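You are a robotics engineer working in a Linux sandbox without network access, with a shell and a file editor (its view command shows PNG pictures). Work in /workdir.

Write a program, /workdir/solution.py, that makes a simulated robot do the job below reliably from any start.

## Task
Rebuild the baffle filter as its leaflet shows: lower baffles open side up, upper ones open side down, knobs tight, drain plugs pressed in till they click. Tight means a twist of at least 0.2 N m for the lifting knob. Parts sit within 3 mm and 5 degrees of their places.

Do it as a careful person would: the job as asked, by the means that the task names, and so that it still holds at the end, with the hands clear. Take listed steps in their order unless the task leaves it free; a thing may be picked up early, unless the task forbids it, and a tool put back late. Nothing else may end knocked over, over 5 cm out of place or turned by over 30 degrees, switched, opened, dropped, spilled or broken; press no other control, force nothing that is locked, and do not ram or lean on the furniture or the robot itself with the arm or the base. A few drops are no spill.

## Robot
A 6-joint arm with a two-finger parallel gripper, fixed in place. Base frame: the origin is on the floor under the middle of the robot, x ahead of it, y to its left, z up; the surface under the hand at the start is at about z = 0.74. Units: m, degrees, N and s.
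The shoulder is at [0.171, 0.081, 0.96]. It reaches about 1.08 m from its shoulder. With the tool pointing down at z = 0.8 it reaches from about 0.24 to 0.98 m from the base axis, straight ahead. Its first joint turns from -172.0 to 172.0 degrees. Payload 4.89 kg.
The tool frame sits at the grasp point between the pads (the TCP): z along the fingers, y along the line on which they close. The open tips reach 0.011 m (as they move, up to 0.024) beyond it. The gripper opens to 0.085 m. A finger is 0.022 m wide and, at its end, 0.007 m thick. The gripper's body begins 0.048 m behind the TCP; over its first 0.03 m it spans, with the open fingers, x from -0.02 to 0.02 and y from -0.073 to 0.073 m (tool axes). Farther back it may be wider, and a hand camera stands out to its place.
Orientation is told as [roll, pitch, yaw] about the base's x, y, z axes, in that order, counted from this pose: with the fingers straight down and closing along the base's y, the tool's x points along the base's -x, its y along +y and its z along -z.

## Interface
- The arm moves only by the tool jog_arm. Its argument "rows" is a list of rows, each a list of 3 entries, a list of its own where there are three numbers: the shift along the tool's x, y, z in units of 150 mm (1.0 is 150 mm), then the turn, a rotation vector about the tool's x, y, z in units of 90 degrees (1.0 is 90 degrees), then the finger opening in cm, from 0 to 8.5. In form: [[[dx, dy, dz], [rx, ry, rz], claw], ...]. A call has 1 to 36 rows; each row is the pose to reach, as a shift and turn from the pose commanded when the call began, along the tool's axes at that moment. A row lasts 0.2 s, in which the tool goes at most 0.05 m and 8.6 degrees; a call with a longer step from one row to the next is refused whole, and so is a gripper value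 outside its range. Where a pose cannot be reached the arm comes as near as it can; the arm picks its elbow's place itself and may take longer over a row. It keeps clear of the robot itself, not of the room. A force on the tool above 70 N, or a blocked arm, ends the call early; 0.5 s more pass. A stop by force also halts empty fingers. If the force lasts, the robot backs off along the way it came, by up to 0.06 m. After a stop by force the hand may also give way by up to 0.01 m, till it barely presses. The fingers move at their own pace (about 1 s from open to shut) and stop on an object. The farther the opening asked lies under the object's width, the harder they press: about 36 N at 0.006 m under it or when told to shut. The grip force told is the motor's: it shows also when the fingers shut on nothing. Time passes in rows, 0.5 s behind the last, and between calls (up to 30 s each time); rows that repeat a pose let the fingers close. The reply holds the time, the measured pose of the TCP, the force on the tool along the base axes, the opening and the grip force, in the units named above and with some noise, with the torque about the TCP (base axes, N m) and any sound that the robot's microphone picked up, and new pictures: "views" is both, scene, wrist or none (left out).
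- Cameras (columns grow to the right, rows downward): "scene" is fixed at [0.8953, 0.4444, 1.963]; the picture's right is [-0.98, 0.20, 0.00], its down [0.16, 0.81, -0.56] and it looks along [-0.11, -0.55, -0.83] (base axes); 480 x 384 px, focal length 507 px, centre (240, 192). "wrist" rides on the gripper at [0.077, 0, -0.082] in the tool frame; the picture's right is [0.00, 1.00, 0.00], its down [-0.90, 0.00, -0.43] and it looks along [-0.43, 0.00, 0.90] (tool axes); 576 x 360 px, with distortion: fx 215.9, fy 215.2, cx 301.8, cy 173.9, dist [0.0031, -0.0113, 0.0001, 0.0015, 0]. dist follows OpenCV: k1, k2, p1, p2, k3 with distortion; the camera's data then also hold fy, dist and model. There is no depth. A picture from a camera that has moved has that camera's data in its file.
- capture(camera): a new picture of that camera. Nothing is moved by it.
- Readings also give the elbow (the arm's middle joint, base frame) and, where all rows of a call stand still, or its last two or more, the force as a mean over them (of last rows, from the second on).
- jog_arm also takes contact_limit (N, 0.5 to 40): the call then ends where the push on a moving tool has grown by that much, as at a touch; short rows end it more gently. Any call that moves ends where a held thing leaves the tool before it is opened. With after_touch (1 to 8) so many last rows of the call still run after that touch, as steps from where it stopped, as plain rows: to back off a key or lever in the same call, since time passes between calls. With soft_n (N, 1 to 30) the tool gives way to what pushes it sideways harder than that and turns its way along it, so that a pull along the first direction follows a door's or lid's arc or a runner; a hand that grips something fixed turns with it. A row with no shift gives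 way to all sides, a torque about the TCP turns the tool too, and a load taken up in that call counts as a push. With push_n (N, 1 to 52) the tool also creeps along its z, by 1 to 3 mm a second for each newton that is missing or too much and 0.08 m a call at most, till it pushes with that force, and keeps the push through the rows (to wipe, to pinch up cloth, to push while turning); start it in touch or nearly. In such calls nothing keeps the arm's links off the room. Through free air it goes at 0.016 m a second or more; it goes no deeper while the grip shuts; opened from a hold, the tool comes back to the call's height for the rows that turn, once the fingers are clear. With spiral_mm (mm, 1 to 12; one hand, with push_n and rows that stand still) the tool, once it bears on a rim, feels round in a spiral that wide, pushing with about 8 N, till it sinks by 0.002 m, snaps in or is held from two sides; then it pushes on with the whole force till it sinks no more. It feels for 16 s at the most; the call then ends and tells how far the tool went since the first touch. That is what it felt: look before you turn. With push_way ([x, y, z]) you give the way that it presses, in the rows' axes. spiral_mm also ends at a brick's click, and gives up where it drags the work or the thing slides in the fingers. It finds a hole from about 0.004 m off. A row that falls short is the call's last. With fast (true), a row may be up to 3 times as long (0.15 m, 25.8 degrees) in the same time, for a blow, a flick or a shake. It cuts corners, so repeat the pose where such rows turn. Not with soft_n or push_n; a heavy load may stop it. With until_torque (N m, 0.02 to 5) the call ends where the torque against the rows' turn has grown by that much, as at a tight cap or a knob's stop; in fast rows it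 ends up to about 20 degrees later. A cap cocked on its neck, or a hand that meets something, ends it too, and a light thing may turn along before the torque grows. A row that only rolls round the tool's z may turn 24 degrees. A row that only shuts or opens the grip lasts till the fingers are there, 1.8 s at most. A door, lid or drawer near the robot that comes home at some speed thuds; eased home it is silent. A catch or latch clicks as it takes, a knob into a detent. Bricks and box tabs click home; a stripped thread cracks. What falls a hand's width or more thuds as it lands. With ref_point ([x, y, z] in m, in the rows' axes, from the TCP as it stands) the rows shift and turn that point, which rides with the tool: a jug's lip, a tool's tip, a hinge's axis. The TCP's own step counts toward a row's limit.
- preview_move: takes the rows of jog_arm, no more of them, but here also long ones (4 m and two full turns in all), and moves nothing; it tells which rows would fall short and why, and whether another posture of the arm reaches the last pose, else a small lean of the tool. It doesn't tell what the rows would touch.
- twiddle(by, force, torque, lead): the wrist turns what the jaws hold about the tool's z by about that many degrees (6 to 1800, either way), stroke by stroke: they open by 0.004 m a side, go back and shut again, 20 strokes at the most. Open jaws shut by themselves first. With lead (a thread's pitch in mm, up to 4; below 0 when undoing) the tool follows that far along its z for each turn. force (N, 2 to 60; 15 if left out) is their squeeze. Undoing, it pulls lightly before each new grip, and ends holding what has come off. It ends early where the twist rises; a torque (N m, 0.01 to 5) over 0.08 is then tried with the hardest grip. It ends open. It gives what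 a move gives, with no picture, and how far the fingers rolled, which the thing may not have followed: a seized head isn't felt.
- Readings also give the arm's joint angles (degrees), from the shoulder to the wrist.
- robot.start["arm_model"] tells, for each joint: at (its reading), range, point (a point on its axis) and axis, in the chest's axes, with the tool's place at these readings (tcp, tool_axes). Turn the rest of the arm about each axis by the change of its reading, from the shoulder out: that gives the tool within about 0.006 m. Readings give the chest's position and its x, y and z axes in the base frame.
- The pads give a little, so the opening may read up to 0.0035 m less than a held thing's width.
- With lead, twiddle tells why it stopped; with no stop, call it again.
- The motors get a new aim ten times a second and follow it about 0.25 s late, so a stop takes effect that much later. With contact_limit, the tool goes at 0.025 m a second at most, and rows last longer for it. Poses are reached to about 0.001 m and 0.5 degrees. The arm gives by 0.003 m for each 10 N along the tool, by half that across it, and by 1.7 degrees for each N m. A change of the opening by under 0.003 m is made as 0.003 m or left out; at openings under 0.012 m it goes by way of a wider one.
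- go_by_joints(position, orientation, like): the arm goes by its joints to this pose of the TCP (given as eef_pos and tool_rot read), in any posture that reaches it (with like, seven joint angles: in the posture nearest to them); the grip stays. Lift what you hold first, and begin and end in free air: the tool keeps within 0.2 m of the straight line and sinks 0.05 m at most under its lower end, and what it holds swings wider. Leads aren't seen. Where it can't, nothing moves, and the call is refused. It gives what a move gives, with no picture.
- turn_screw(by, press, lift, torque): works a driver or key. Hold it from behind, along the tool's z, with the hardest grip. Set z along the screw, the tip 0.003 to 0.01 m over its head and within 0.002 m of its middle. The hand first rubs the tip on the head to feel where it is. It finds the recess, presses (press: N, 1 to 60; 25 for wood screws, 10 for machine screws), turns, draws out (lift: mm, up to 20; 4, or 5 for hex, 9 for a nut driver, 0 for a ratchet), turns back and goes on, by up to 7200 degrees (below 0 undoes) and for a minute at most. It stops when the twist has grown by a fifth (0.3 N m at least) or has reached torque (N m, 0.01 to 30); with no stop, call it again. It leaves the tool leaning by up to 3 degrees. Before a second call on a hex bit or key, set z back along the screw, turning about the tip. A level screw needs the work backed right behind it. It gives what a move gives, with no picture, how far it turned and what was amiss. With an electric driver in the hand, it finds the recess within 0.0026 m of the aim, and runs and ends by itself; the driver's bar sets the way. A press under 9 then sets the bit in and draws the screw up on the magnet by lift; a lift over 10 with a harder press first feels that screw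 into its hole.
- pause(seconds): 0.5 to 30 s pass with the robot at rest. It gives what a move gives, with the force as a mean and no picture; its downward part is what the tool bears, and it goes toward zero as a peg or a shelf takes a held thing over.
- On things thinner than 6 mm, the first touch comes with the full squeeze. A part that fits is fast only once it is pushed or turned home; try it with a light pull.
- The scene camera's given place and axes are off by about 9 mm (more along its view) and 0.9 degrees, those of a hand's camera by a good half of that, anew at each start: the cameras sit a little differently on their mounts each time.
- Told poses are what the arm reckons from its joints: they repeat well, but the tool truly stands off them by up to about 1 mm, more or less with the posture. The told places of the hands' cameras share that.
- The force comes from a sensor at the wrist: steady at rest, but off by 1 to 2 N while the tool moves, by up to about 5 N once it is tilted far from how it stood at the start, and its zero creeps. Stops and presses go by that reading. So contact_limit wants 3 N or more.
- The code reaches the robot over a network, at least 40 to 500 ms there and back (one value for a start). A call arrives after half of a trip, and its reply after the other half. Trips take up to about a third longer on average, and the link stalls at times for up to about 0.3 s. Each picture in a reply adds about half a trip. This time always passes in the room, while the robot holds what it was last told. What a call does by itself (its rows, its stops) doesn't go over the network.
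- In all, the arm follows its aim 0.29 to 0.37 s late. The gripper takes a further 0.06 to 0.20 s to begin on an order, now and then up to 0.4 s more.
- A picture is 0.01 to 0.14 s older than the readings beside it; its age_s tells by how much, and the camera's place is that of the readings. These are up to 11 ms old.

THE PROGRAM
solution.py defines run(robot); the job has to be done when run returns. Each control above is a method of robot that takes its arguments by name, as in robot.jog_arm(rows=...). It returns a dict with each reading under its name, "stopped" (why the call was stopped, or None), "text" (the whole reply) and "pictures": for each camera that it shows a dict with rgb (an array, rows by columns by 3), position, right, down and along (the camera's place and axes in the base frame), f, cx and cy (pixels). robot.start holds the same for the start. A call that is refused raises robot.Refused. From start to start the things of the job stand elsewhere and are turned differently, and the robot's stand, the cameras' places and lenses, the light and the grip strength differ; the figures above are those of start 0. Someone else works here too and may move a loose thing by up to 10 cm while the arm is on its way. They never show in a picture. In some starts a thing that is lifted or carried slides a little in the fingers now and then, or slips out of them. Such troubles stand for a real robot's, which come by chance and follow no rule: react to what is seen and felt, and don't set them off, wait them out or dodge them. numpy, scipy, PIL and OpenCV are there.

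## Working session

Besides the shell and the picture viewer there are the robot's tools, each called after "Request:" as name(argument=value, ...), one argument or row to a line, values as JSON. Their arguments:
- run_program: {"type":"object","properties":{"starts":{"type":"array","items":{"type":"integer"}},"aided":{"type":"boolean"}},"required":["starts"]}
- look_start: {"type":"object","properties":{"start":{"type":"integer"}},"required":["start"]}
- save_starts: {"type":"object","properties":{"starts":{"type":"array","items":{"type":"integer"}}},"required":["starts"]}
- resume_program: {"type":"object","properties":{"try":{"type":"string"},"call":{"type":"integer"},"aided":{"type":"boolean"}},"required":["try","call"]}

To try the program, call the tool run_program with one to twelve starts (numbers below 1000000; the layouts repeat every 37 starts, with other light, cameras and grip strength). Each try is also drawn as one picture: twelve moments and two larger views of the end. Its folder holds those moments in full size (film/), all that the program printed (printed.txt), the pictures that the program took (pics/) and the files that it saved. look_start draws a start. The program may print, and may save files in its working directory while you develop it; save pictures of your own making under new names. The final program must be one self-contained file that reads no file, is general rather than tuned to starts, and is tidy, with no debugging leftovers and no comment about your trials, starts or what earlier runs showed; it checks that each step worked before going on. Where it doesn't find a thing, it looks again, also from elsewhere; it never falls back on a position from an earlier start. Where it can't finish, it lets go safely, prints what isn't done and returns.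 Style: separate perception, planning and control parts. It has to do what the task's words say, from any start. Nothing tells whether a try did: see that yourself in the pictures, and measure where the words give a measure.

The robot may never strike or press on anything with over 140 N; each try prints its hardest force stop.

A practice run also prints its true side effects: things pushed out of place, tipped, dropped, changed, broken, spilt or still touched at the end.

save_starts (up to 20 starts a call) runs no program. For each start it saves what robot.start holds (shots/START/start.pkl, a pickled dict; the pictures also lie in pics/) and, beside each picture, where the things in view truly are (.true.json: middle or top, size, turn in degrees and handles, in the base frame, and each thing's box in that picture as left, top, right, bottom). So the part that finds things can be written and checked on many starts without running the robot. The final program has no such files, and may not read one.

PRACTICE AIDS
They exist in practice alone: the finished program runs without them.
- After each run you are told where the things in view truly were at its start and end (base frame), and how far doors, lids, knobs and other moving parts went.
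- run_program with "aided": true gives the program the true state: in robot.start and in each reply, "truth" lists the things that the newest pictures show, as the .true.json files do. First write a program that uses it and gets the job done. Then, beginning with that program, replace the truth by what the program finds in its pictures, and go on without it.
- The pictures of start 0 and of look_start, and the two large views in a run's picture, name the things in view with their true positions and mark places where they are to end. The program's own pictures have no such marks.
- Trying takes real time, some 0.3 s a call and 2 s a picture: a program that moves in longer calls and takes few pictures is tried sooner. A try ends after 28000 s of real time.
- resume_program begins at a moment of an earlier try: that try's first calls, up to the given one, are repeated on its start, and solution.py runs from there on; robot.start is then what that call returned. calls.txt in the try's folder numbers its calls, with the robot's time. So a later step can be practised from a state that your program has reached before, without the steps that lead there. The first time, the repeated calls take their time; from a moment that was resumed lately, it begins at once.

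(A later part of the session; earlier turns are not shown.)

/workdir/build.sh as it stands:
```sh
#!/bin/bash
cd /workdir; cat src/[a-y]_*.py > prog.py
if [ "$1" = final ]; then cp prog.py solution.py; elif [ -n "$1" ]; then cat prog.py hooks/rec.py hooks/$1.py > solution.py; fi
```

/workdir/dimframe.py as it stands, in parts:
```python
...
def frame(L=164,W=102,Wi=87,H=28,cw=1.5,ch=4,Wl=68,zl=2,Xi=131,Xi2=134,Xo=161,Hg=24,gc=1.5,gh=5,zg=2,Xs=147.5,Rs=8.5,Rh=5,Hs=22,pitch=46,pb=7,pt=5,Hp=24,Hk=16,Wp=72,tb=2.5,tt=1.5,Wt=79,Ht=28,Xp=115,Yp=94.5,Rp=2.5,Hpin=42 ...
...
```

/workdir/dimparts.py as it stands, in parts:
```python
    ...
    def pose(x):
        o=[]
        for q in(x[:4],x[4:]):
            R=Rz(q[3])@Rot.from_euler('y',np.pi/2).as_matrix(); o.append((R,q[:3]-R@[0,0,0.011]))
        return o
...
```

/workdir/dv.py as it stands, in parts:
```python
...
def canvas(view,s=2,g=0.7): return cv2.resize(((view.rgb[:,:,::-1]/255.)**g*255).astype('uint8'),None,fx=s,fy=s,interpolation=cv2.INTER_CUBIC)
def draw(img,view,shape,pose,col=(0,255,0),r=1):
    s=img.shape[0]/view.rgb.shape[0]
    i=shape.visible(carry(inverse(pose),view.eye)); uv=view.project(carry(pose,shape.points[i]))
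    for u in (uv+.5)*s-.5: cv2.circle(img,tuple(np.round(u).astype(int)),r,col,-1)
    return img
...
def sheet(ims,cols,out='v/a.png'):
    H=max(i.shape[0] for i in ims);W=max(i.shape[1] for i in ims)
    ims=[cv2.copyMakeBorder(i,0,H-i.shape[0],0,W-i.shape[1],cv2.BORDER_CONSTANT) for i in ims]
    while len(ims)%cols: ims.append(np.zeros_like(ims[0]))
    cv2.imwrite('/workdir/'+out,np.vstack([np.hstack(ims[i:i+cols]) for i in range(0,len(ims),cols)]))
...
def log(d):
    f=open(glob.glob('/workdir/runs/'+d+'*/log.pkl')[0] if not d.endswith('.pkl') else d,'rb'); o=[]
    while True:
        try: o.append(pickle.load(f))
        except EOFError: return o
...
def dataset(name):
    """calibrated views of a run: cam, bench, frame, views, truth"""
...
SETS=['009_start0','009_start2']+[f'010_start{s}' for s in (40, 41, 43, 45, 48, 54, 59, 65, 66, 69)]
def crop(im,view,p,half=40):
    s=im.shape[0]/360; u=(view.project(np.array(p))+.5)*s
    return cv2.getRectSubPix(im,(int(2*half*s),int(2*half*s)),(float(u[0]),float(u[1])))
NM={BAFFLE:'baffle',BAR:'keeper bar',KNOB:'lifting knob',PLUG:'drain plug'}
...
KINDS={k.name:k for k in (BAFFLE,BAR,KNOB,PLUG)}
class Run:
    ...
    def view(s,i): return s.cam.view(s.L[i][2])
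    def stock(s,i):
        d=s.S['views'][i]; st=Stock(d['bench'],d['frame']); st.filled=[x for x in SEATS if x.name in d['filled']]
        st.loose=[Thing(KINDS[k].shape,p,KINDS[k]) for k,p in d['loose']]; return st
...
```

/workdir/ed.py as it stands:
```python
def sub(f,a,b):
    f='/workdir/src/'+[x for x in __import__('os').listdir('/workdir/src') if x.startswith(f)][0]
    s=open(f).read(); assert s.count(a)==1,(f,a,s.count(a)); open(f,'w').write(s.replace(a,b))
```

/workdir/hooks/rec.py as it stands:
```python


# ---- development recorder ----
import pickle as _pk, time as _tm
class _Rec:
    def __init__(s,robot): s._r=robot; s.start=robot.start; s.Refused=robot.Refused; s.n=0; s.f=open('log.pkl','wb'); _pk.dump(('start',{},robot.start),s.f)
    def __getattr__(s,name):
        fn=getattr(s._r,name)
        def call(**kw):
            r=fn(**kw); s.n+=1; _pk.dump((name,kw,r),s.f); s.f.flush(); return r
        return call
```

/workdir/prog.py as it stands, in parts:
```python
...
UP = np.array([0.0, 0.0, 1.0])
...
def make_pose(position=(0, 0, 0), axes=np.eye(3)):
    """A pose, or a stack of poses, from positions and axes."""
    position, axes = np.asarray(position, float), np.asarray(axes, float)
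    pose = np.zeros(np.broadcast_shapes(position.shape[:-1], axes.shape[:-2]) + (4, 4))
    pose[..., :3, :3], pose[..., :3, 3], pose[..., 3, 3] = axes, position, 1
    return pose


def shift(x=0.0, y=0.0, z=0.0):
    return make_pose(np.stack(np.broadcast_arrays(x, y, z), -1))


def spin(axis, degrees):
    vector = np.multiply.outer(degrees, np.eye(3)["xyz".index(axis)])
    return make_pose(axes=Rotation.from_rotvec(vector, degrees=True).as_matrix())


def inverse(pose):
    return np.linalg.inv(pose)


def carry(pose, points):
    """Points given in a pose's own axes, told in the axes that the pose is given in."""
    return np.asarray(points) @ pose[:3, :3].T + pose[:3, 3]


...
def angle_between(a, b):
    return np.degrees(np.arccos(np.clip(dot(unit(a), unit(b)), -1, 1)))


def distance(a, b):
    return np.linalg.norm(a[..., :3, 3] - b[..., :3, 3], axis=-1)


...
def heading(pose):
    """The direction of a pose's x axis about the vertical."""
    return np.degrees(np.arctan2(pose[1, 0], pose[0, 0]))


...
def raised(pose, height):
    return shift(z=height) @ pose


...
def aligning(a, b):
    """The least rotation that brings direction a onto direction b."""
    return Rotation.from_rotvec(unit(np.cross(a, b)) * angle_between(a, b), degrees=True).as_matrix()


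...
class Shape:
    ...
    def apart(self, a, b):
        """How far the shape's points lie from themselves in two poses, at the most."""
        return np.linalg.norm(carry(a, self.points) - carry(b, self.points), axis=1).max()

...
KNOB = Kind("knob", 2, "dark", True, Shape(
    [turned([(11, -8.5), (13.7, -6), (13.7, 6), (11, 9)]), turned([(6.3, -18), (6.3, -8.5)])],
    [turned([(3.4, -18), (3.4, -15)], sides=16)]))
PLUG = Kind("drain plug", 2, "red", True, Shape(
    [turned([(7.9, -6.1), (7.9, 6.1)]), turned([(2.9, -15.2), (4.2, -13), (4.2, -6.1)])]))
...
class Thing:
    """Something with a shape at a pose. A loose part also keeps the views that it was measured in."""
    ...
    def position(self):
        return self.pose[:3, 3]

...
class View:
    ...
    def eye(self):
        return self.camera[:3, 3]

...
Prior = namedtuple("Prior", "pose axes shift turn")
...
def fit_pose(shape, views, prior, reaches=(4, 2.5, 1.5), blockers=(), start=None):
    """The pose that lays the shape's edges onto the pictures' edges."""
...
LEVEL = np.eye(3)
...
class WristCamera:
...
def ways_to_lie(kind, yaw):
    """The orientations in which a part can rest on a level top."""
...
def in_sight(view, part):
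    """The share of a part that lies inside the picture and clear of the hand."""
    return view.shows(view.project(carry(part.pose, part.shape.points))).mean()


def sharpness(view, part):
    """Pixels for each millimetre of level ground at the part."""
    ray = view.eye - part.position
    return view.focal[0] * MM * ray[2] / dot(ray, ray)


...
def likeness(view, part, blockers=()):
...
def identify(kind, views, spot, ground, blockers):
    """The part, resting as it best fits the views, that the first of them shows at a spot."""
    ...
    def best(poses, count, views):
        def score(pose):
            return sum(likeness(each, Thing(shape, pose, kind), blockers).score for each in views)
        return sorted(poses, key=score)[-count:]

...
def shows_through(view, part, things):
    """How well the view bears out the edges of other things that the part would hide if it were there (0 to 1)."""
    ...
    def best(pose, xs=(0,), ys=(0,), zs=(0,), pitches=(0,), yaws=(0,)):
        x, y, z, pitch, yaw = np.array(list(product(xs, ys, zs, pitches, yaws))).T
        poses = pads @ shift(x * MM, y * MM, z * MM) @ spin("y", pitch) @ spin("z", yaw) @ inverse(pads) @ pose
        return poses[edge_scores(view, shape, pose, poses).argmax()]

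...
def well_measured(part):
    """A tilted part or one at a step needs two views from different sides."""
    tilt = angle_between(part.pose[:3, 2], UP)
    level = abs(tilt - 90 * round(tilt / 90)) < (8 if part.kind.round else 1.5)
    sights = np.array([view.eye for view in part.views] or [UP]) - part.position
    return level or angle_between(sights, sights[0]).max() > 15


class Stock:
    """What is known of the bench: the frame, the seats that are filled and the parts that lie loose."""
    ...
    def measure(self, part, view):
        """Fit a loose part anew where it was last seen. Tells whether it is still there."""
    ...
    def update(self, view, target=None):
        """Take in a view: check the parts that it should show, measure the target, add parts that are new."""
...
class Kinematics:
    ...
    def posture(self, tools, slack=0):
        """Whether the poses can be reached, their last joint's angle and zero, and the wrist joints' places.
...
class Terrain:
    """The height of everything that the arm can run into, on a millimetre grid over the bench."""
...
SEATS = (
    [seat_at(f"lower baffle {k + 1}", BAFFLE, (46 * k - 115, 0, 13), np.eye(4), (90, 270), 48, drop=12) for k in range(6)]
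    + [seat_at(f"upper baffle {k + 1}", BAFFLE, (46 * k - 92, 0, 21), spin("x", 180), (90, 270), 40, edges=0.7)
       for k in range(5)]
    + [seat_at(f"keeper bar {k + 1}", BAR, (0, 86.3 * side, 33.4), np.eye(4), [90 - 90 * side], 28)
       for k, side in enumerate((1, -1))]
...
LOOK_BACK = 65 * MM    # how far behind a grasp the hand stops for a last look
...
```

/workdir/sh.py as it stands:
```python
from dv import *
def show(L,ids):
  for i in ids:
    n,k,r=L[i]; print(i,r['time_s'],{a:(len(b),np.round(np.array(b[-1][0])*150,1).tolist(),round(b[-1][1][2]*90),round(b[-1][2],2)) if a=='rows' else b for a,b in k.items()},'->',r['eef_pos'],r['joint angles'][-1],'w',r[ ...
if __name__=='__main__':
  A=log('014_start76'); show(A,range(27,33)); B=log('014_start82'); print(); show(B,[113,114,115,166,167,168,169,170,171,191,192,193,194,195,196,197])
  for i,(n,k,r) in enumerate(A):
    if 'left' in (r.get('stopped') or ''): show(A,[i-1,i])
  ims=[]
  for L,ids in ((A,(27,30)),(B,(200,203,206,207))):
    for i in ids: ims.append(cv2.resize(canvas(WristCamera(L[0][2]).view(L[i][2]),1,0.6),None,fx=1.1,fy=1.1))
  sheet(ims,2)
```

View /workdir/v/a.png

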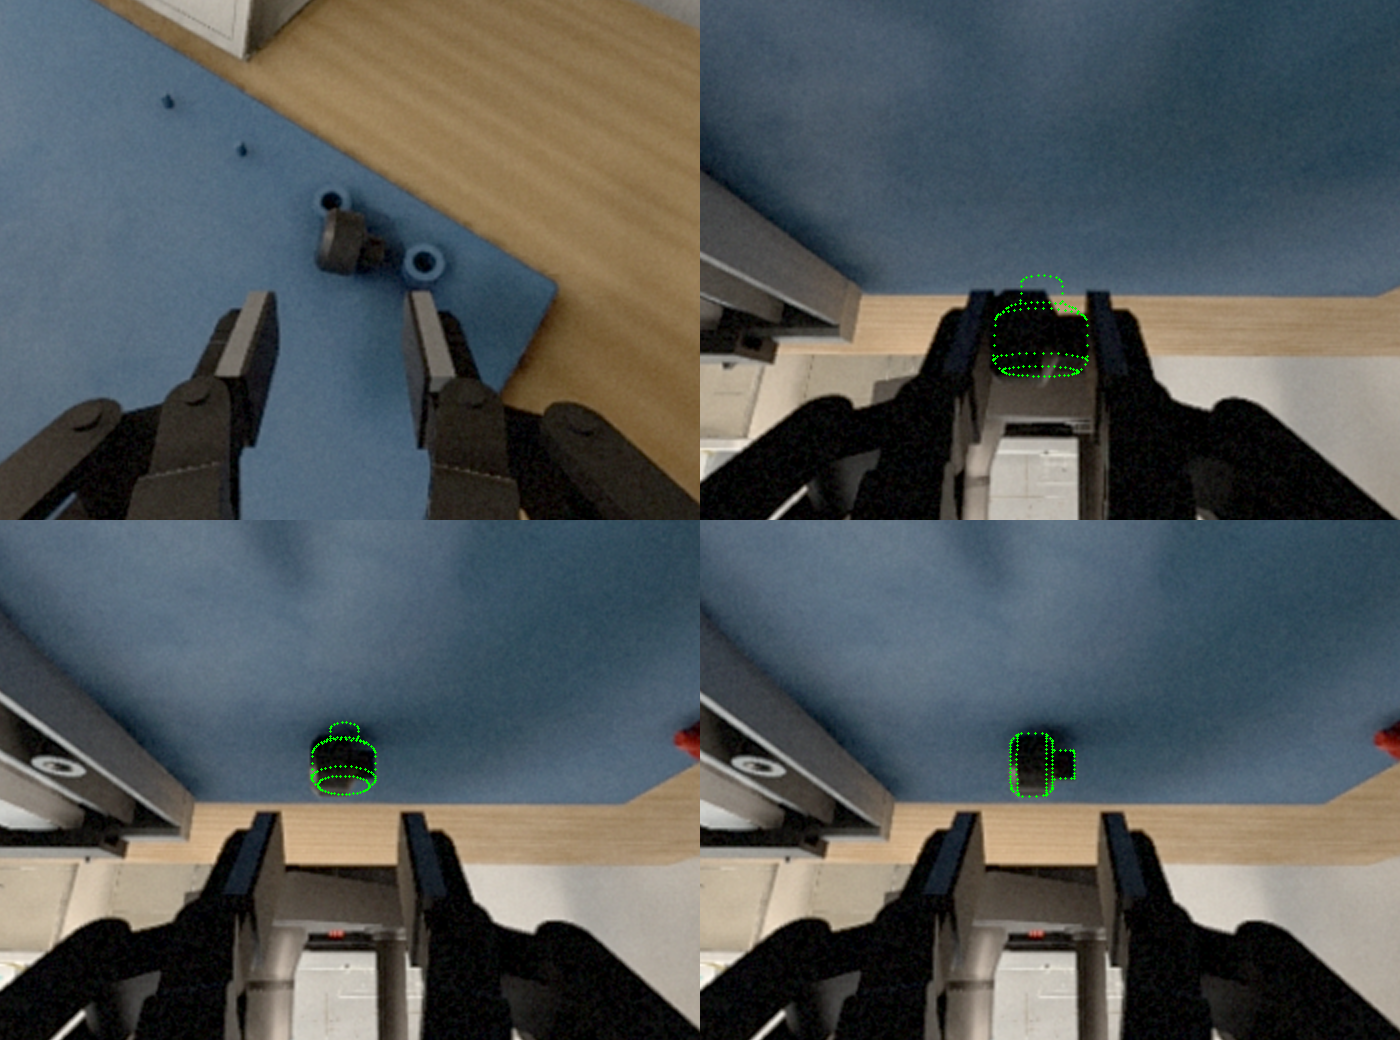

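```bash
cd /workdir; export OMP_NUM_THREADS=1 OPENBLAS_NUM_THREADS=1; cat > t.py <<'E'
from dv import *
from sh import show
R=Run('015_start113'); L=R.L
ims=[]
ids=[i for i in sorted(R.S['views']) if 160<=i<=171]
print(ids)
for a,b in zip(ids,ids[1:]):
    st=R.stock(b); v=R.view(a); ks=[p for p in st.loose if p.kind is KNOB]
    print(a,L[a][2]['eef_pos'],L[a][2]['tool_rot'],[(np.round(p.position*1000),np.round(p.pose[:3,2],2),np.round(likeness(v,p),2)) for p in ks])
    im=canvas(v,5)
    raw=crop(im,v,(.501,-.799,.763),32)
    for p in ks: draw(im,v,KNOB.shape,p.pose)
    ims.append(np.vstack([raw,crop(im,v,(.501,-.799,.763),32)]))
sheet(ims,4)
E
python3 t.py
```

```text
[161, 163, 164, 165, 166, 168, 171]
161 [0.545, -0.3398, 0.8898] [-0.1, -0.1, -108.6] [(array([ 502., -796.,  764.]), array([0.34, 0.94, 0.  ]), array([0, 0, 0]))]
163 [0.5126, -0.7365, 0.8232] [-22.0, 45.8, 54.3] [(array([ 503., -796.,  764.]), array([-0.5 , -0.87, -0.01]), array([67.69,  0.45,  0.91]))]
164 [0.4851, -0.7851, 0.8457] [-15.1, 0.2, 60.4] [(array([ 502., -797.,  763.]), array([0.31, 0.95, 0.06]), array([83.52,  0.5 ,  0.94]))]
165 [0.5058, -0.7363, 0.8243] [-22.0, 45.9, 56.1] [(array([ 504., -798.,  760.]), array([-0.03,  0.01, -1.  ]), array([75.54,  0.48,  0.92]))]
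166 [0.5543, -0.7486, 0.8091] [2.8, 59.8, 47.9] [(array([ 501., -797.,  763.]), array([-0.99,  0.16,  0.01]), array([68.27,  0.45,  0.9 ]))]
168 [0.4436, -0.7873, 0.8225] [-0.1, 48.1, 170.7] []
```

View /workdir/v/a.png

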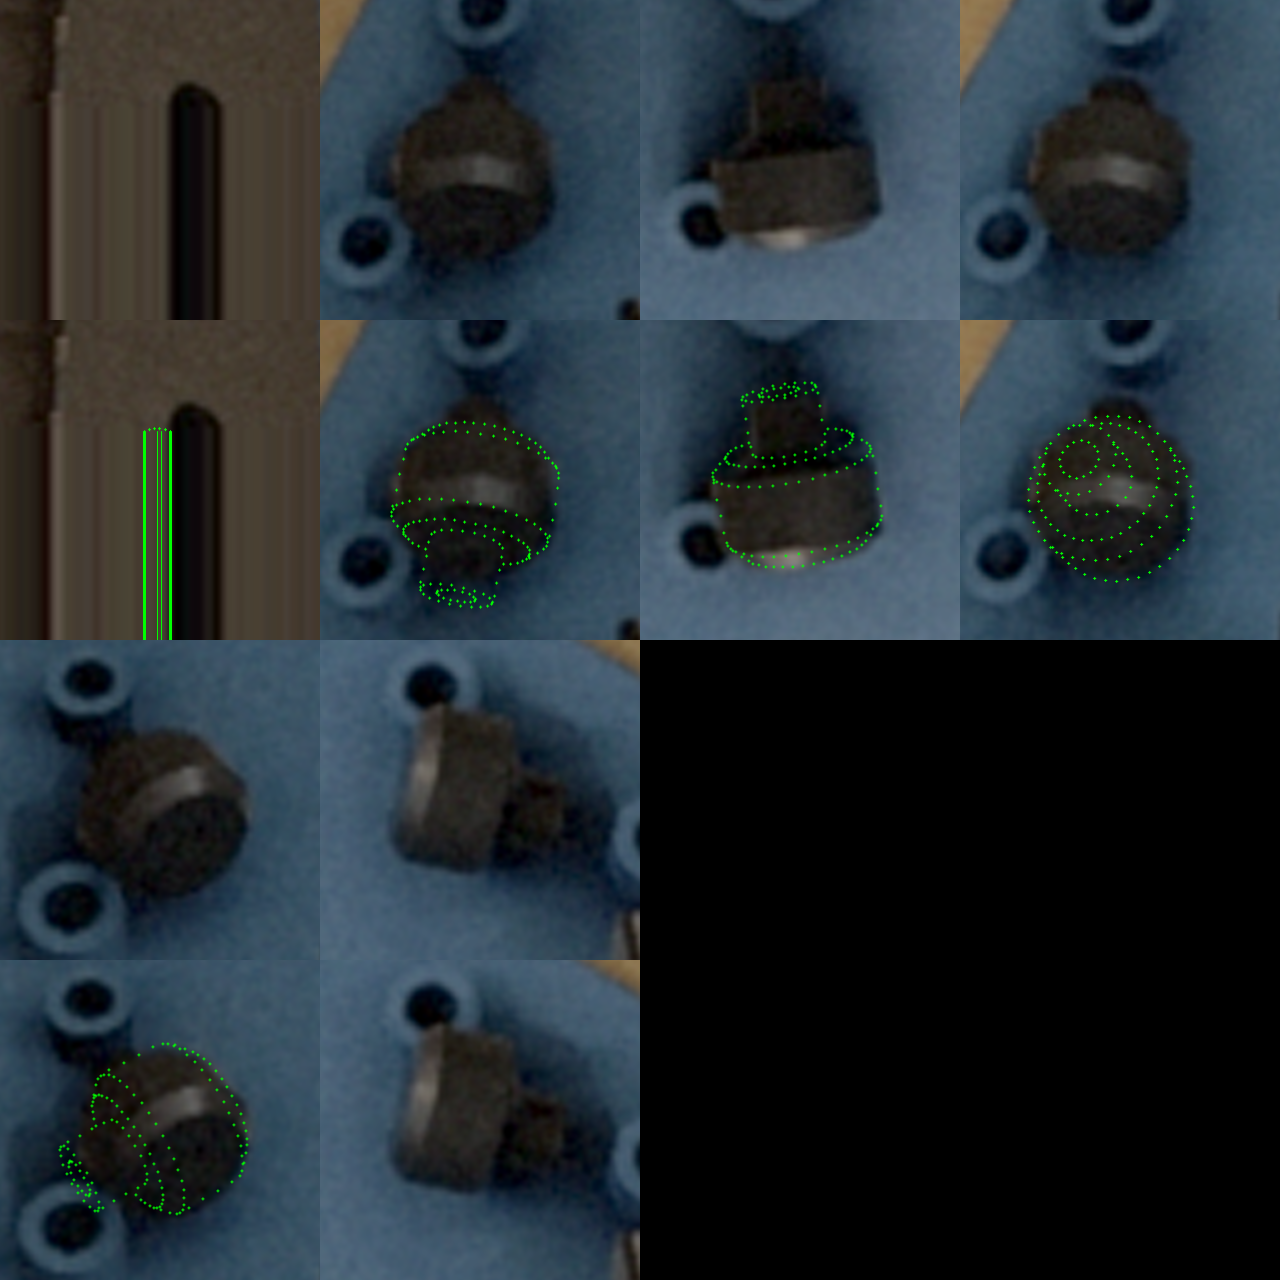

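```bash
cd /workdir; export OMP_NUM_THREADS=1 OPENBLAS_NUM_THREADS=1; python3 - <<'E'
from ed import sub
sub('d_','''def identify(kind, views, spot, ground, blockers):
    """The part, resting as it best fits the views, that the first of them shows at a spot."""''','''def identify(kind, views, spot, ground, blockers, earlier=()):
    """The part, resting as it best fits the views, that the first of them shows at a spot or in an earlier pose."""''')
sub('d_','''ways_to_lie(kind, heading(spot))], 4, views[:1])''','''ways_to_lie(kind, heading(spot))], 5, views)''')
sub('d_','''    fits = best(map(fitted, guesses), 1, views)''','''    fits = best(map(fitted, [*guesses, *earlier]), 1, views)''')
sub('d_','''        fits = [identify(part.kind, views, spot, ground, blockers) for views in ([view], [view, *part.views[:2]])]
''','''        fits = [identify(part.kind, views, spot, ground, blockers, [part.pose]) for views in ([view], [view, *part.views[:3]])]
''')
sub('d_','''    """A tilted part or one at a step needs two views from different sides."""
    tilt = angle_between(part.pose[:3, 2], UP)
    level = abs(tilt - 90 * round(tilt / 90)) < (8 if part.kind.round else 1.5)
''','''    """A round part or a tilted one needs two views from different sides."""
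    tilt = angle_between(part.pose[:3, 2], UP)
    level = not part.kind.round and abs(tilt - 90 * round(tilt / 90)) < 1.5
''')
sub('g_','''        return tools if self.kinematics.posture(tools, slack=1).reachable.all() else None''','''        return tools if self.kinematics.posture(tools[4:], slack=1).reachable.all() else None''')
sub('h_','''            good = self.kinematics.posture(raised(tools, 0.05)).reachable
''','''            good = self.kinematics.posture(raised(tools, 0.05)).reachable
            good &= self.kinematics.posture(tools @ shift(z=-LOOK_BACK), slack=1).reachable
''')
sub('m_','''        if self.reading["stopped"]:
            self.aim = self.tool
        return self.reading
''','''        if not self.reading["stopped"] and ("out of reach" in self.reading["text"] or distance(self.aim, self.tool) > 0.1):
            self.reading = {**self.reading, "stopped": "the arm fell short"}
        if self.reading["stopped"]:
            self.aim = self.tool
        return self.reading
''')
sub('m_''',''' and ("out of reach" in self.reading["text"] or distance(self.aim, self.tool) > 0.1):''',''' and "out of reach" in self.reading["text"]:''')
E
./build.sh; cat > t.py <<'E'
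from dv import *
R=Run('015_start113'); L=R.L
# rebuild the knob's history with the new code
st=R.stock(9) if 9 in R.S['views'] else None
ids=sorted(R.S['views']); print(ids[:8])
st=R.stock(ids[0]); st.loose=[]
V=[R.view(i) for i in range(5,10) if 'wrist' in L[i][2].get('pictures',{})]
for v in sorted(V,key=lambda view: abs(carry(inverse(st.bench), view.eye)[1])): st.update(v)
k=[p for p in st.loose if p.kind is KNOB and p.position[1]<-.75][0]; print(np.round(k.position*1000),np.round(k.pose[:3,2],2),len(k.views))
s2=R.stock(163); s2.loose=[k]
for i in (163,165,166,164,168):
    t=time.time(); r=s2.measure(k,R.view(i)); print(i,r,np.round(k.position*1000),np.round(k.pose[:3,2],2),len(k.views),well_measured(k),np.round(likeness(R.view(i),k),2),round(time.time()-t,1))
# how far does the tool end from its aim in calls that were not stopped?
import re,collections
keys=collections.Counter()
for name in ('012','014_start82','015'):
    for n,kw,r in log(name): keys.update(r.keys())
print(keys)
E
python3 t.py; cat tp.py
```

```text
[5, 6, 7, 9, 10, 13, 16, 17]
from dv import *
def one(s):
    st=true_stock(s); r=load(f'shots/{s}/start.pkl'); kin=Kinematics(r); here=tool_pose(r); o=f'{s}: '; t0=time.time(); tm=0
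    for seat in SEATS:
        for k in range(5):
            up=(st.frame.pose@seat.poses[0])[2,2]
            parts=[p for p in st.loose if p.kind is seat.kind and (p.kind.round or p.pose[2,2]*up>0)]
            if not parts: o+='-'; break
            t1=time.time(); pl=Planner(kin,st,here); m=next_move(kin,st,here,(),parts,seat); tm=max(tm,time.time()-t1)
            if m is None: o+=f' NONE({seat.name}) '; st.loose.remove(parts[0]); break
            g=m.grasp; lean=angle_between(g.tool[:3,2],-UP)
            if pl.crowded.route(here,g.tool@shift(z=-LOOK_BACK),g.opening) is None: o+=' NOROUTE1 '
            load_=[carry(g.held,m.part.shape.points[::5])]
            if pl.without(m.part).route(raised(g.tool,.02),raised(m.tool,.03),g.width,load_) is None: o+=' NOROUTE2 '
            odd=lean>13 or g.width<.005 or m.seat is None or g.opening-g.width<.015
            o+=(f" {seat.kind.name[:2] if seat.kind is not KNOB else 'KN'}[{'S ' if m.seat is None else ''}{lean:.0f}>{angle_between(m.tool[:3,2],-UP):.0f} w{g.width*1000:.0f}+{(g.opening-g.width)*1000:.0f}] " if odd else '.')
            here=raised(m.tool,.06); m.part.pose=m.tool@g.held
            if m.seat is not None:
                m.part.pose[2,3]=(st.frame.pose@seat.poses[0])[2,3]; st.loose.remove(m.part); st.filled.append(seat); break
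        else: o+=' LOOP '
    return o.replace('  ',' ')+f' {time.time()-t0:.0f}s max {tm:.1f}'
if __name__=='__main__':
    from multiprocessing import Pool
    cv2.setNumThreads(1)
    for l in Pool(2).imap(one,[int(a) for a in sys.argv[1:]] or range(37)): print(l)Traceback (most recent call last):
  File "/workdir/t.py", line 9, in <module>
    k=[p for p in st.loose if p.kind is KNOB and p.position[1]<-.75][0]; print(np.round(k.position*1000),np.round(k.pose[:3,2],2),len(k.views))
      ~~~~~~~~~~~~~~~~~~~~~~~~~~~~~~~~~~~~~~~~~~~~~~~~~~~~~~~~~~~~~~^^^
IndexError: list index out of range
```

```bash
cd /workdir; export OMP_NUM_THREADS=1 OPENBLAS_NUM_THREADS=1; cat > t.py <<'E'
from dv import *
R=Run('015_start113'); L=R.L
st=R.stock(10); st.loose=[]
V=[R.view(i) for i in (5,6,7,9)]
for v in sorted(V,key=lambda view: abs(carry(inverse(st.bench), view.eye)[1])):
    st.update(v); print([(p.kind.name[:4],np.round(p.position*1000).astype(int).tolist()) for p in st.loose if p.kind.round])
for i in sorted(R.S['views']):
    print(i,[(k[:4],np.round(p[:3,3]*1000).astype(int).tolist(),np.round(p[:3,2],1).tolist()) for k,p in R.S['views'][i]['loose'] if KINDS[k].round]) if i in (10,67,75,91,99,107,122,129,161,163) else 0
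sheet([canvas(v,1.2) for v in V],2)
E
python3 t.py
```

```text
[('knob', [628, -694, 768])]
[('knob', [628, -694, 768]), ('knob', [502, -794, 768])]
[('knob', [628, -694, 768]), ('knob', [502, -794, 768])]
[('knob', [628, -694, 768]), ('knob', [502, -794, 768]), ('drai', [318, -695, 758]), ('drai', [399, -886, 748])]
10 [('knob', [628, -694, 768], [-0.0, -0.0, 1.0]), ('knob', [502, -794, 768], [-0.0, 0.0, 1.0]), ('drai', [318, -695, 758], [-0.7, -0.7, 0.0]), ('drai', [399, -886, 748], [0.2, -1.0, 0.0])]
67 [('knob', [628, -694, 768], [-0.0, -0.0, 1.0]), ('knob', [502, -794, 768], [-0.0, 0.0, 1.0]), ('drai', [318, -695, 758], [-0.7, -0.7, 0.0]), ('drai', [399, -886, 748], [0.2, -1.0, 0.0])]
75 [('knob', [628, -694, 768], [-0.0, -0.0, 1.0]), ('knob', [502, -794, 768], [-0.0, 0.0, 1.0]), ('drai', [318, -695, 758], [-0.7, -0.7, 0.0]), ('drai', [399, -886, 748], [0.2, -1.0, 0.0])]
91 [('knob', [628, -694, 768], [-0.0, -0.0, 1.0]), ('drai', [318, -695, 758], [-0.7, -0.7, 0.0]), ('drai', [399, -886, 748], [0.2, -1.0, 0.0]), ('knob', [502, -797, 764], [0.4, 0.9, 0.0])]
99 [('knob', [628, -694, 768], [-0.0, -0.0, 1.0]), ('drai', [318, -695, 758], [-0.7, -0.7, 0.0]), ('drai', [399, -886, 748], [0.2, -1.0, 0.0]), ('knob', [502, -796, 764], [0.3, 0.9, 0.0])]
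107 [('knob', [628, -694, 768], [-0.0, -0.0, 1.0]), ('drai', [318, -695, 758], [-0.7, -0.7, 0.0]), ('drai', [399, -886, 748], [0.2, -1.0, 0.0]), ('knob', [502, -796, 764], [0.3, 0.9, 0.0])]
122 [('knob', [628, -694, 768], [-0.0, -0.0, 1.0]), ('drai', [318, -695, 758], [-0.7, -0.7, 0.0]), ('drai', [399, -886, 748], [0.2, -1.0, 0.0]), ('knob', [502, -796, 764], [0.3, 0.9, 0.0])]
129 [('drai', [318, -695, 758], [-0.7, -0.7, 0.0]), ('drai', [399, -886, 748], [0.2, -1.0, 0.0]), ('knob', [502, -796, 764], [0.3, 0.9, 0.0])]
161 [('drai', [318, -695, 758], [-0.7, -0.7, 0.0]), ('drai', [399, -886, 748], [0.2, -1.0, 0.0]), ('knob', [502, -796, 764], [0.3, 0.9, 0.0])]
163 [('drai', [318, -695, 758], [-0.7, -0.7, 0.0]), ('drai', [399, -886, 748], [0.2, -1.0, 0.0]), ('knob', [502, -796, 764], [0.3, 0.9, 0.0])]
```

View /workdir/v/a.png

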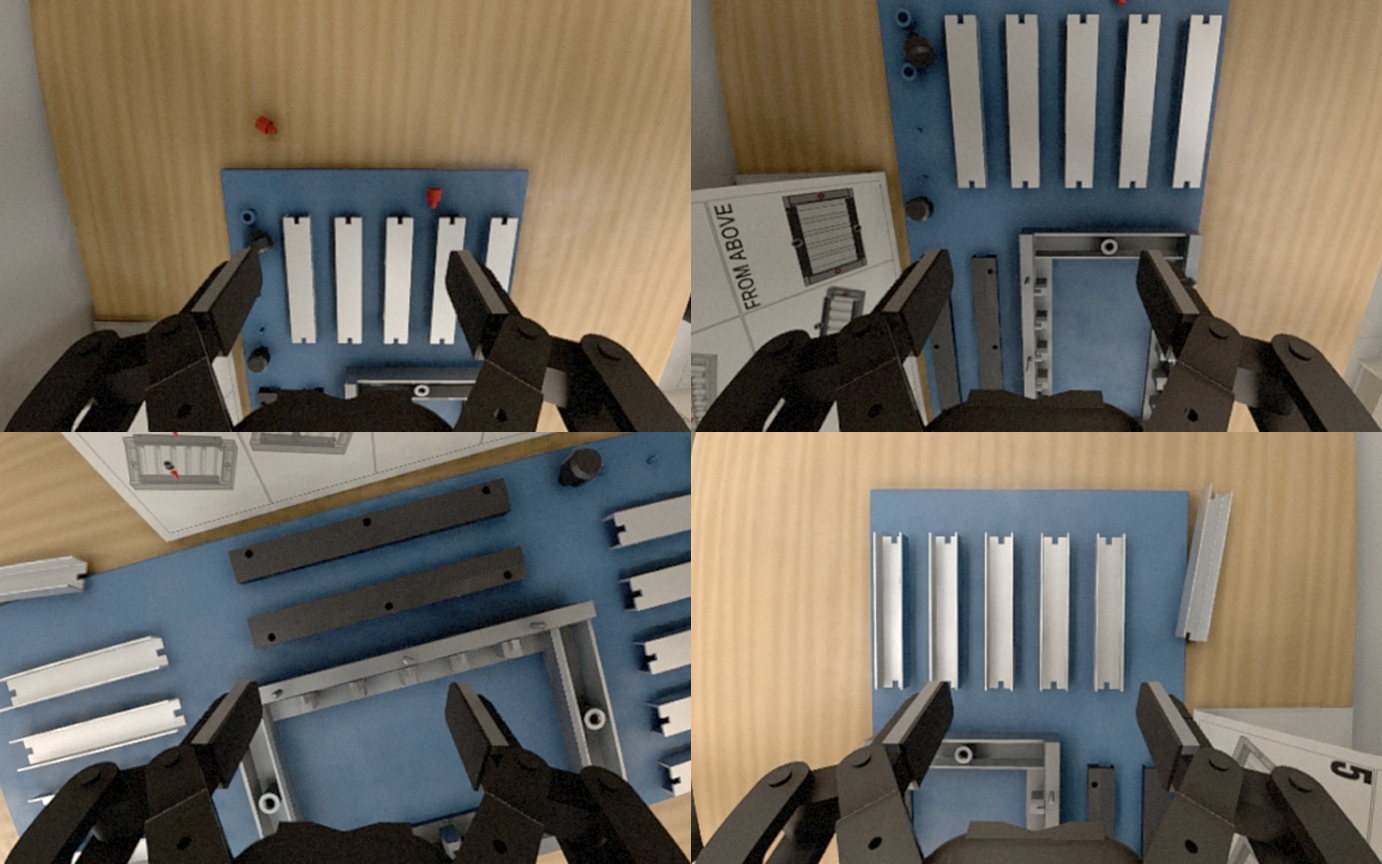

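```bash
cd /workdir; export OMP_NUM_THREADS=1 OPENBLAS_NUM_THREADS=1; cat > t.py <<'E'
from dv import *
R=Run('015_start113'); L=R.L
for seq in ((163,165,166,164,168),(166,163,165),(165,163,166,168)):
    st=R.stock(10); st.loose=[]
    V=[R.view(i) for i in (6,)]
    for v in V: st.update(v)
    k=[p for p in st.loose if p.kind is KNOB and p.position[1]<-.75][0]; print(np.round(k.position*1000),np.round(k.pose[:3,2],2),len(k.views))
    s2=R.stock(163); s2.loose=[k]
    for i in seq:
        t=time.time(); r=s2.measure(k,R.view(i)); print(i,r,np.round(k.position*1000),np.round(k.pose[:3,2],2),len(k.views),well_measured(k),np.round(likeness(R.view(i),k),2),round(time.time()-t,1))
import re,collections
keys=collections.Counter()
for name in ('012','014_start82','015'):
    for n,kw,r in log(name): keys.update(r.keys())
print(keys)
E
python3 t.py
```

```text
[ 502. -794.  768.] [-0.  0.  1.] 1
163 True [ 504. -798.  759.] [-0.02 -0.   -1.  ] 2 False [76.35  0.49  0.94] 0.4
165 True [ 504. -798.  759.] [-0.03 -0.   -1.  ] 3 False [70.81  0.46  0.92] 0.6
166 True [ 504. -796.  764.] [-0.81 -0.58 -0.01] 1 False [78.64  0.53  0.9 ] 0.7
164 True [ 502. -797.  764.] [0.32 0.95 0.05] 2 True [80.24  0.5   0.93] 0.5
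168 True [ 503. -796.  764.] [0.3  0.94 0.16] 3 True [79.51  0.62  0.93] 0.6
[ 502. -794.  768.] [-0.  0.  1.] 1
166 True [ 503. -796.  764.] [-0.55 -0.84 -0.03] 2 True [76.89  0.52  0.88] 0.4
163 True [ 503. -795.  764.] [-0.56 -0.83 -0.06] 3 True [67.72  0.45  0.91] 0.5
165 True [ 503. -795.  766.] [-0.02 -0.02  1.  ] 4 True [72.11  0.51  0.9 ] 0.6
[ 502. -794.  768.] [-0.  0.  1.] 1
165 True [ 504. -798.  759.] [-0.01 -0.   -1.  ] 2 False [72.14  0.47  0.93] 0.4
163 True [ 504. -798.  759.] [-0.03 -0.   -1.  ] 3 False [76.62  0.49  0.94] 0.5
166 True [ 504. -796.  764.] [-0.81 -0.58 -0.02] 1 False [79.25  0.53  0.9 ] 0.7
168 True [ 503. -795.  763.] [0.32 0.95 0.02] 2 True [68.3   0.64  0.86] 0.4
Counter({'stopped': 839, 'text': 839, 'time_s': 839, 'eef_pos': 839, 'tool_rot': 839, 'force': 839, 'torque': 839, 'gripper_width': 839, 'grip_force': 839, 'joint angles': 839, 'elbow': 839, 'chest position': 839, 'chest axes': 839, 'pictures': 839, "joints allow a turn about the tool's z of": 836, 'mean force': 492, 'truth': 401, 'stops so far': 388, 'stopped in row 9': 14, 'stopped in row 11': 12, 'stopped in row 7': 12, 'stopped in row 6': 10, 'out of reach, approached as far as the arm can': 8, 'stopped in row 5': 7, 'arm_model': 3, 'stopped in row 4': 3, 'heard': 3, 'stopped in row 1': 2, 'stopped in row 8': 2, 'the tool went since the first touch': 2, 'stopped in row 14': 2, 'stopped in row 3': 2, 'stopped in row 15': 1, 'stopped in row 12': 1})
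```

```bash
cd /workdir; export OMP_NUM_THREADS=1 OPENBLAS_NUM_THREADS=1; cat > t.py <<'E'
from dv import *
R=Run('015_start113'); L=R.L
V=[R.view(i) for i in (163,164,166,168)]
p=make_pose((.5025,-.7965,.7635),aligning(UP,np.array([.31,.95,0.05])))
p=fit_pose(KNOB.shape,V,Prior(p,LEVEL,(10,10,3),(10,10,10)),(3,2,1.5,1.5)); print(p)
k=Thing(KNOB.shape,p,KNOB); ims=[]; S=7
for v in V:
    print(np.round(likeness(v,k),2))
    im=cv2.resize(np.clip(v.rgb[:,:,::-1]*2.6,0,255).astype('uint8'),None,fx=S,fy=S,interpolation=cv2.INTER_CUBIC)
    raw=crop(im,v,p[:3,3],24); draw(im,v,KNOB.shape,p)
    ex=[crop(cv2.cvtColor(cv2.resize((x*255).astype('uint8'),None,fx=S,fy=S,interpolation=cv2.INTER_NEAREST),cv2.COLOR_GRAY2BGR),v,p[:3,3],24) for x in (v.dark,)]
    ims.append(np.vstack([raw,crop(im,v,p[:3,3],24),*ex]))
sheet(ims,4)
E
python3 t.py
```

```text
[[ 0.9367 -0.2108  0.2796  0.5032]
 [-0.2028  0.3244  0.9239 -0.7953]
 [-0.2854 -0.9221  0.2611  0.764 ]
 [ 0.      0.      0.      1.    ]]
[92.12  0.7   0.91]
[90.5   0.68  0.92]
[94.84  0.76  0.91]
[86.24  0.73  0.88]
```

View /workdir/v/a.png

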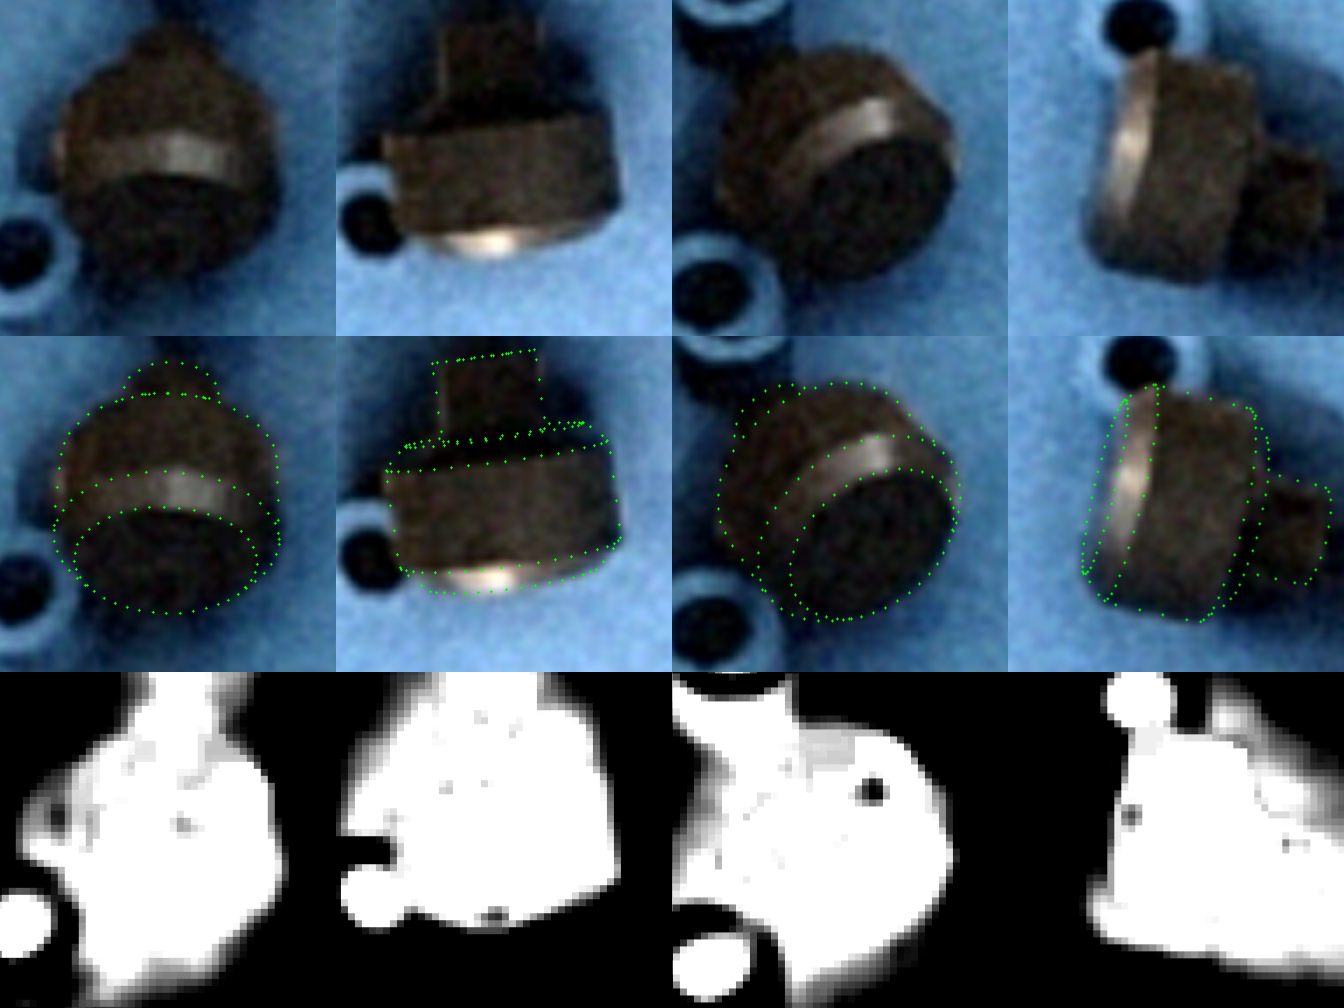

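```bash
cd /workdir; export OMP_NUM_THREADS=1 OPENBLAS_NUM_THREADS=1; cat > t8.py <<'E'
from dv import *
import prog
def main():
  t0=time.time()
  for name in SETS:
    cam,bench,fr,V,T=dataset(name); st=Stock(bench,fr); o=name[4:]+': '
    g=Terrain(bench,[st.frame])
    for t in T:
        kind=[k for k in (KNOB,PLUG) if NM[k]==t['name']]
        if not kind: continue
        kind=kind[0]; c=np.array(t['centre']); res=[]
        probe=Thing(kind.shape,make_pose(c),kind)
        vs=sorted([v for v in V if in_sight(v,probe)>.95 and sharpness(v,probe)>.5],key=lambda v:-sharpness(v,probe))[:3]
        for views in [[v] for v in vs]+[vs[:2]]*(len(vs)>1):
            p=identify(kind,views,make_pose(c+(.002,-.001,0)),g,[st.frame]); mid=carry(p.pose,(0,0,-.0045))
            res.append(f"{np.linalg.norm(mid-c)*1000:.0f}/{angle_between(p.pose[:3,2],UP)-t['tilt']:.0f}")
        o+=f" {kind.name[0]}{t['tilt']:.0f}[{' '.join(res)}]"
    print(o)
  print(round(time.time()-t0))
main()
E
python3 t8.py; python3 - <<'E'
from ed import sub
sub('d_','''        return [np.eye(4), spin("x", 180)] + [spin("z", turn) @ spin("y", 90) for turn in range(0, 360, 24)]''','''        lying = [spin("z", turn) @ spin("y", tilt) for turn in range(0, 360, 24) for tilt in (90, 72, 108)]
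        return [np.eye(4), spin("x", 180), *lying]''')
sub('d_','''        return Prior(pose, LEVEL, (10, 10, 0.6), (5, 5, 30) if uneven else (1.5, 1.5, 30))''','''        tips = uneven or abs(pose[2, 2]) < 0.9
        return Prior(pose, LEVEL, (10, 10, 0.6), (5, 5, 30) if tips else (1.5, 1.5, 30))''')
E
./build.sh; python3 t8.py
```

```text
start0:  k0[] k0[] d88[1/-4 1/1 1/-3]
start2:  k0[] k74[7/14 3/15 7/15] d90[1/0]
start40:  k0[1/0 1/1 1/0 0/1] k0[1/1 1/0 1/1] d90[1/-1 1/-3 0/2 1/-2]
start41:  k0[1/1] k0[1/1 1/1 2/2 1/1] d90[1/-13 1/-0 1/1]
start43:  k0[1/0 1/0 1/0] k90[1/-0 1/1 0/1] d90[1/0 1/-0 1/-0]
start45:  k0[1/0] k180[1/-0] d90[1/-1 2/1 1/-1 1/-2]
start48:  k0[1/1 2/3 2/2] k180[1/-1 3/-91 1/-0] d90[0/2 1/-2 6/38 0/1]
start54:  k0[1/0 1/1 1/1] k180[1/-0] d90[0/0]
start59:  k0[1/1] k90[1/-1 0/-0 1/-1 1/-0] d112[1/-1 2/-2 3/1 1/-1]
start65:  k0[1/0] k180[1/-0 1/-1 1/-0] d90[1/0 1/-0 1/0]
start66:  k0[1/0 1/0 1/0] k2[1/-0 1/2 1/0]
start69:  k0[1/1] k180[1/-1] d90[1/0 1/0 1/1 1/1]
12
start0:  k0[] k0[] d88[1/-4 1/1 1/-3]
start2:  k0[] k74[1/2 2/1 1/1] d90[1/-1]
start40:  k0[1/0 1/1 1/0 0/1] k0[1/1 1/0 1/1] d90[1/-1 1/-3 1/2 1/-1]
start41:  k0[1/1] k0[1/1 1/1 2/2 1/1] d90[1/-14 1/-0 1/1]
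start43:  k0[1/0 1/0 1/0] k90[1/1 1/2 0/1] d90[1/0 1/-1 1/-1]
start45:  k0[1/0] k180[1/-0] d90[1/-1 1/-3 1/-1 1/-2]
start48:  k0[1/1 2/3 2/2] k180[1/-1 2/-111 1/-0] d90[0/-2 1/-2 2/1 1/1]
start54:  k0[1/0 1/1 1/1] k180[1/-0] d90[0/0]
start59:  k0[1/1] k90[1/-2 0/-0 1/-5 1/-1] d112[1/-1 2/-2 3/1 1/-1]
start65:  k0[1/0] k180[1/-0 1/-110 1/-0] d90[1/-2 1/-0 1/-0]
start66:  k0[1/0 1/0 1/0] k2[1/-0 1/2 1/0]
start69:  k0[1/1] k180[1/-1] d90[1/-0 1/0 1/0 1/0]
19
```

```bash
cd /workdir; export OMP_NUM_THREADS=1 OPENBLAS_NUM_THREADS=1; cat > t6.py <<'E'
from dv import *
import collections
out=collections.defaultdict(list)
def stats(st,v,seat,height):
    kind=seat.kind; blockers=[t for t,o in zip(st.assembly,[None,*st.filled]) if o is not seat]
    place=raised(st.frame.pose@seat.poses[0],height)
    pose=fit_pose(kind.shape,[v],Prior(place,LEVEL,(0.7,0.7,2),(2,2,1)),(4,3,2,1.5),blockers); p=Thing(kind.shape,pose,kind)
    if in_sight(v,p)<.6: return None
    l=likeness(v,p,blockers); return l.edges,l.colour,shows_through(v,p,blockers),kind.shape.apart(pose,place)*1000
for name in sys.argv[1:]:
    R=Run(name); ids=sorted(R.S['views']); held={n for n,*_ in R.S['held']}
    for a,b in zip(ids,ids[1:]):
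        if a in held: continue
        sa,sb=R.stock(a),R.stock(b); v=R.view(a); n=len(sa.filled)
        if len(sb.filled)==n+1:
            seat=SEATS[n]; sa.frame.pose=sb.frame.pose
            r=stats(sa,v,seat,seat.rest); 
            if r: out[seat.name[:-2],'yes'].append(r)
            if n+1<len(SEATS) and SEATS[n+1].name[:-2]==seat.name[:-2]:
                r=stats(sb,v,SEATS[n+1],SEATS[n+1].rest)
                if r: out[seat.name[:-2],'no'].append(r)
            elif n+1<len(SEATS):
                for s2 in SEATS[n+1:]:
                    if s2.name[:-2]==SEATS[n+1].name[:-2]:
                        r=stats(sb,v,s2,s2.rest)
                        if r: out[s2.name[:-2],'no'].append(r)
        if n>=11:
            for s2 in SEATS[n+1:]:
                if s2.kind.round and (n>=13 or s2.kind is PLUG):
                    r=stats(sb,v,s2,s2.rest)
                    if r and sharpness(v,Thing(PLUG.shape,sb.frame.pose@s2.poses[0]))>.7: out[s2.name[:-2],'no'].append(r)
for k in sorted(out):
    a=np.array(out[k]); print(k,len(a),' | '.join(f"{n} {np.round(np.percentile(a[:,i],[0,10,50,90,100]),2).tolist()}" for i,n in enumerate(('e','c','thr','apart'))))
E
python3 t6.py 012 013 014_start76 014_start82 015
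```

```text
('drain plug', 'no') 13 e [0.14, 0.2, 0.28, 0.38, 0.43] | c [0.0, 0.0, 0.0, 0.0, 0.0] | thr [0.16, 0.45, 0.59, 0.72, 0.75] | apart [0.34, 0.41, 0.7, 1.07, 1.7]
('drain plug', 'yes') 2 e [0.75, 0.75, 0.77, 0.8, 0.8] | c [0.99, 0.99, 0.99, 0.99, 0.99] | thr [0.12, 0.14, 0.22, 0.31, 0.33] | apart [1.6, 1.89, 3.03, 4.17, 4.45]
('keeper bar', 'no') 8 e [0.28, 0.31, 0.47, 0.58, 0.59] | c [0.32, 0.33, 0.59, 0.69, 0.7] | thr [0.61, 0.62, 0.66, 0.72, 0.76] | apart [0.86, 1.09, 1.69, 3.61, 5.02]
('keeper bar', 'yes') 6 e [0.68, 0.7, 0.8, 0.83, 0.83] | c [0.41, 0.47, 0.93, 0.99, 1.0] | thr [0.07, 0.08, 0.11, 0.12, 0.13] | apart [0.28, 0.52, 1.13, 1.99, 2.09]
('knob', 'no') 9 e [0.06, 0.08, 0.17, 0.26, 0.35] | c [0.06, 0.07, 0.09, 0.31, 0.59] | thr [0.43, 0.45, 0.48, 0.62, 0.64] | apart [0.4, 0.58, 0.87, 1.71, 3.02]
('knob', 'yes') 5 e [0.62, 0.64, 0.78, 0.8, 0.81] | c [0.92, 0.92, 0.93, 0.96, 0.97] | thr [0.14, 0.16, 0.22, 0.31, 0.36] | apart [1.25, 2.17, 4.17, 4.68, 4.74]
('lower baffle', 'no') 17 e [0.12, 0.14, 0.25, 0.36, 0.49] | c [0.17, 0.18, 0.19, 0.21, 0.24] | thr [0.39, 0.42, 0.53, 0.58, 0.64] | apart [0.88, 1.2, 2.04, 2.69, 3.34]
('lower baffle', 'yes') 20 e [0.62, 0.64, 0.71, 0.75, 0.77] | c [0.98, 0.99, 1.0, 1.0, 1.0] | thr [0.17, 0.18, 0.24, 0.32, 0.4] | apart [1.23, 1.33, 2.29, 3.28, 3.97]
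('upper baffle', 'no') 24 e [0.33, 0.42, 0.5, 0.63, 0.69] | c [0.66, 0.68, 0.76, 0.88, 0.96] | thr [0.4, 0.43, 0.53, 0.6, 0.69] | apart [0.86, 2.08, 3.0, 4.48, 6.34]
('upper baffle', 'yes') 15 e [0.92, 0.93, 0.95, 0.96, 0.96] | c [1.0, 1.0, 1.0, 1.0, 1.0] | thr [0.01, 0.01, 0.02, 0.02, 0.03] | apart [0.57, 0.57, 1.43, 1.72, 1.79]
```

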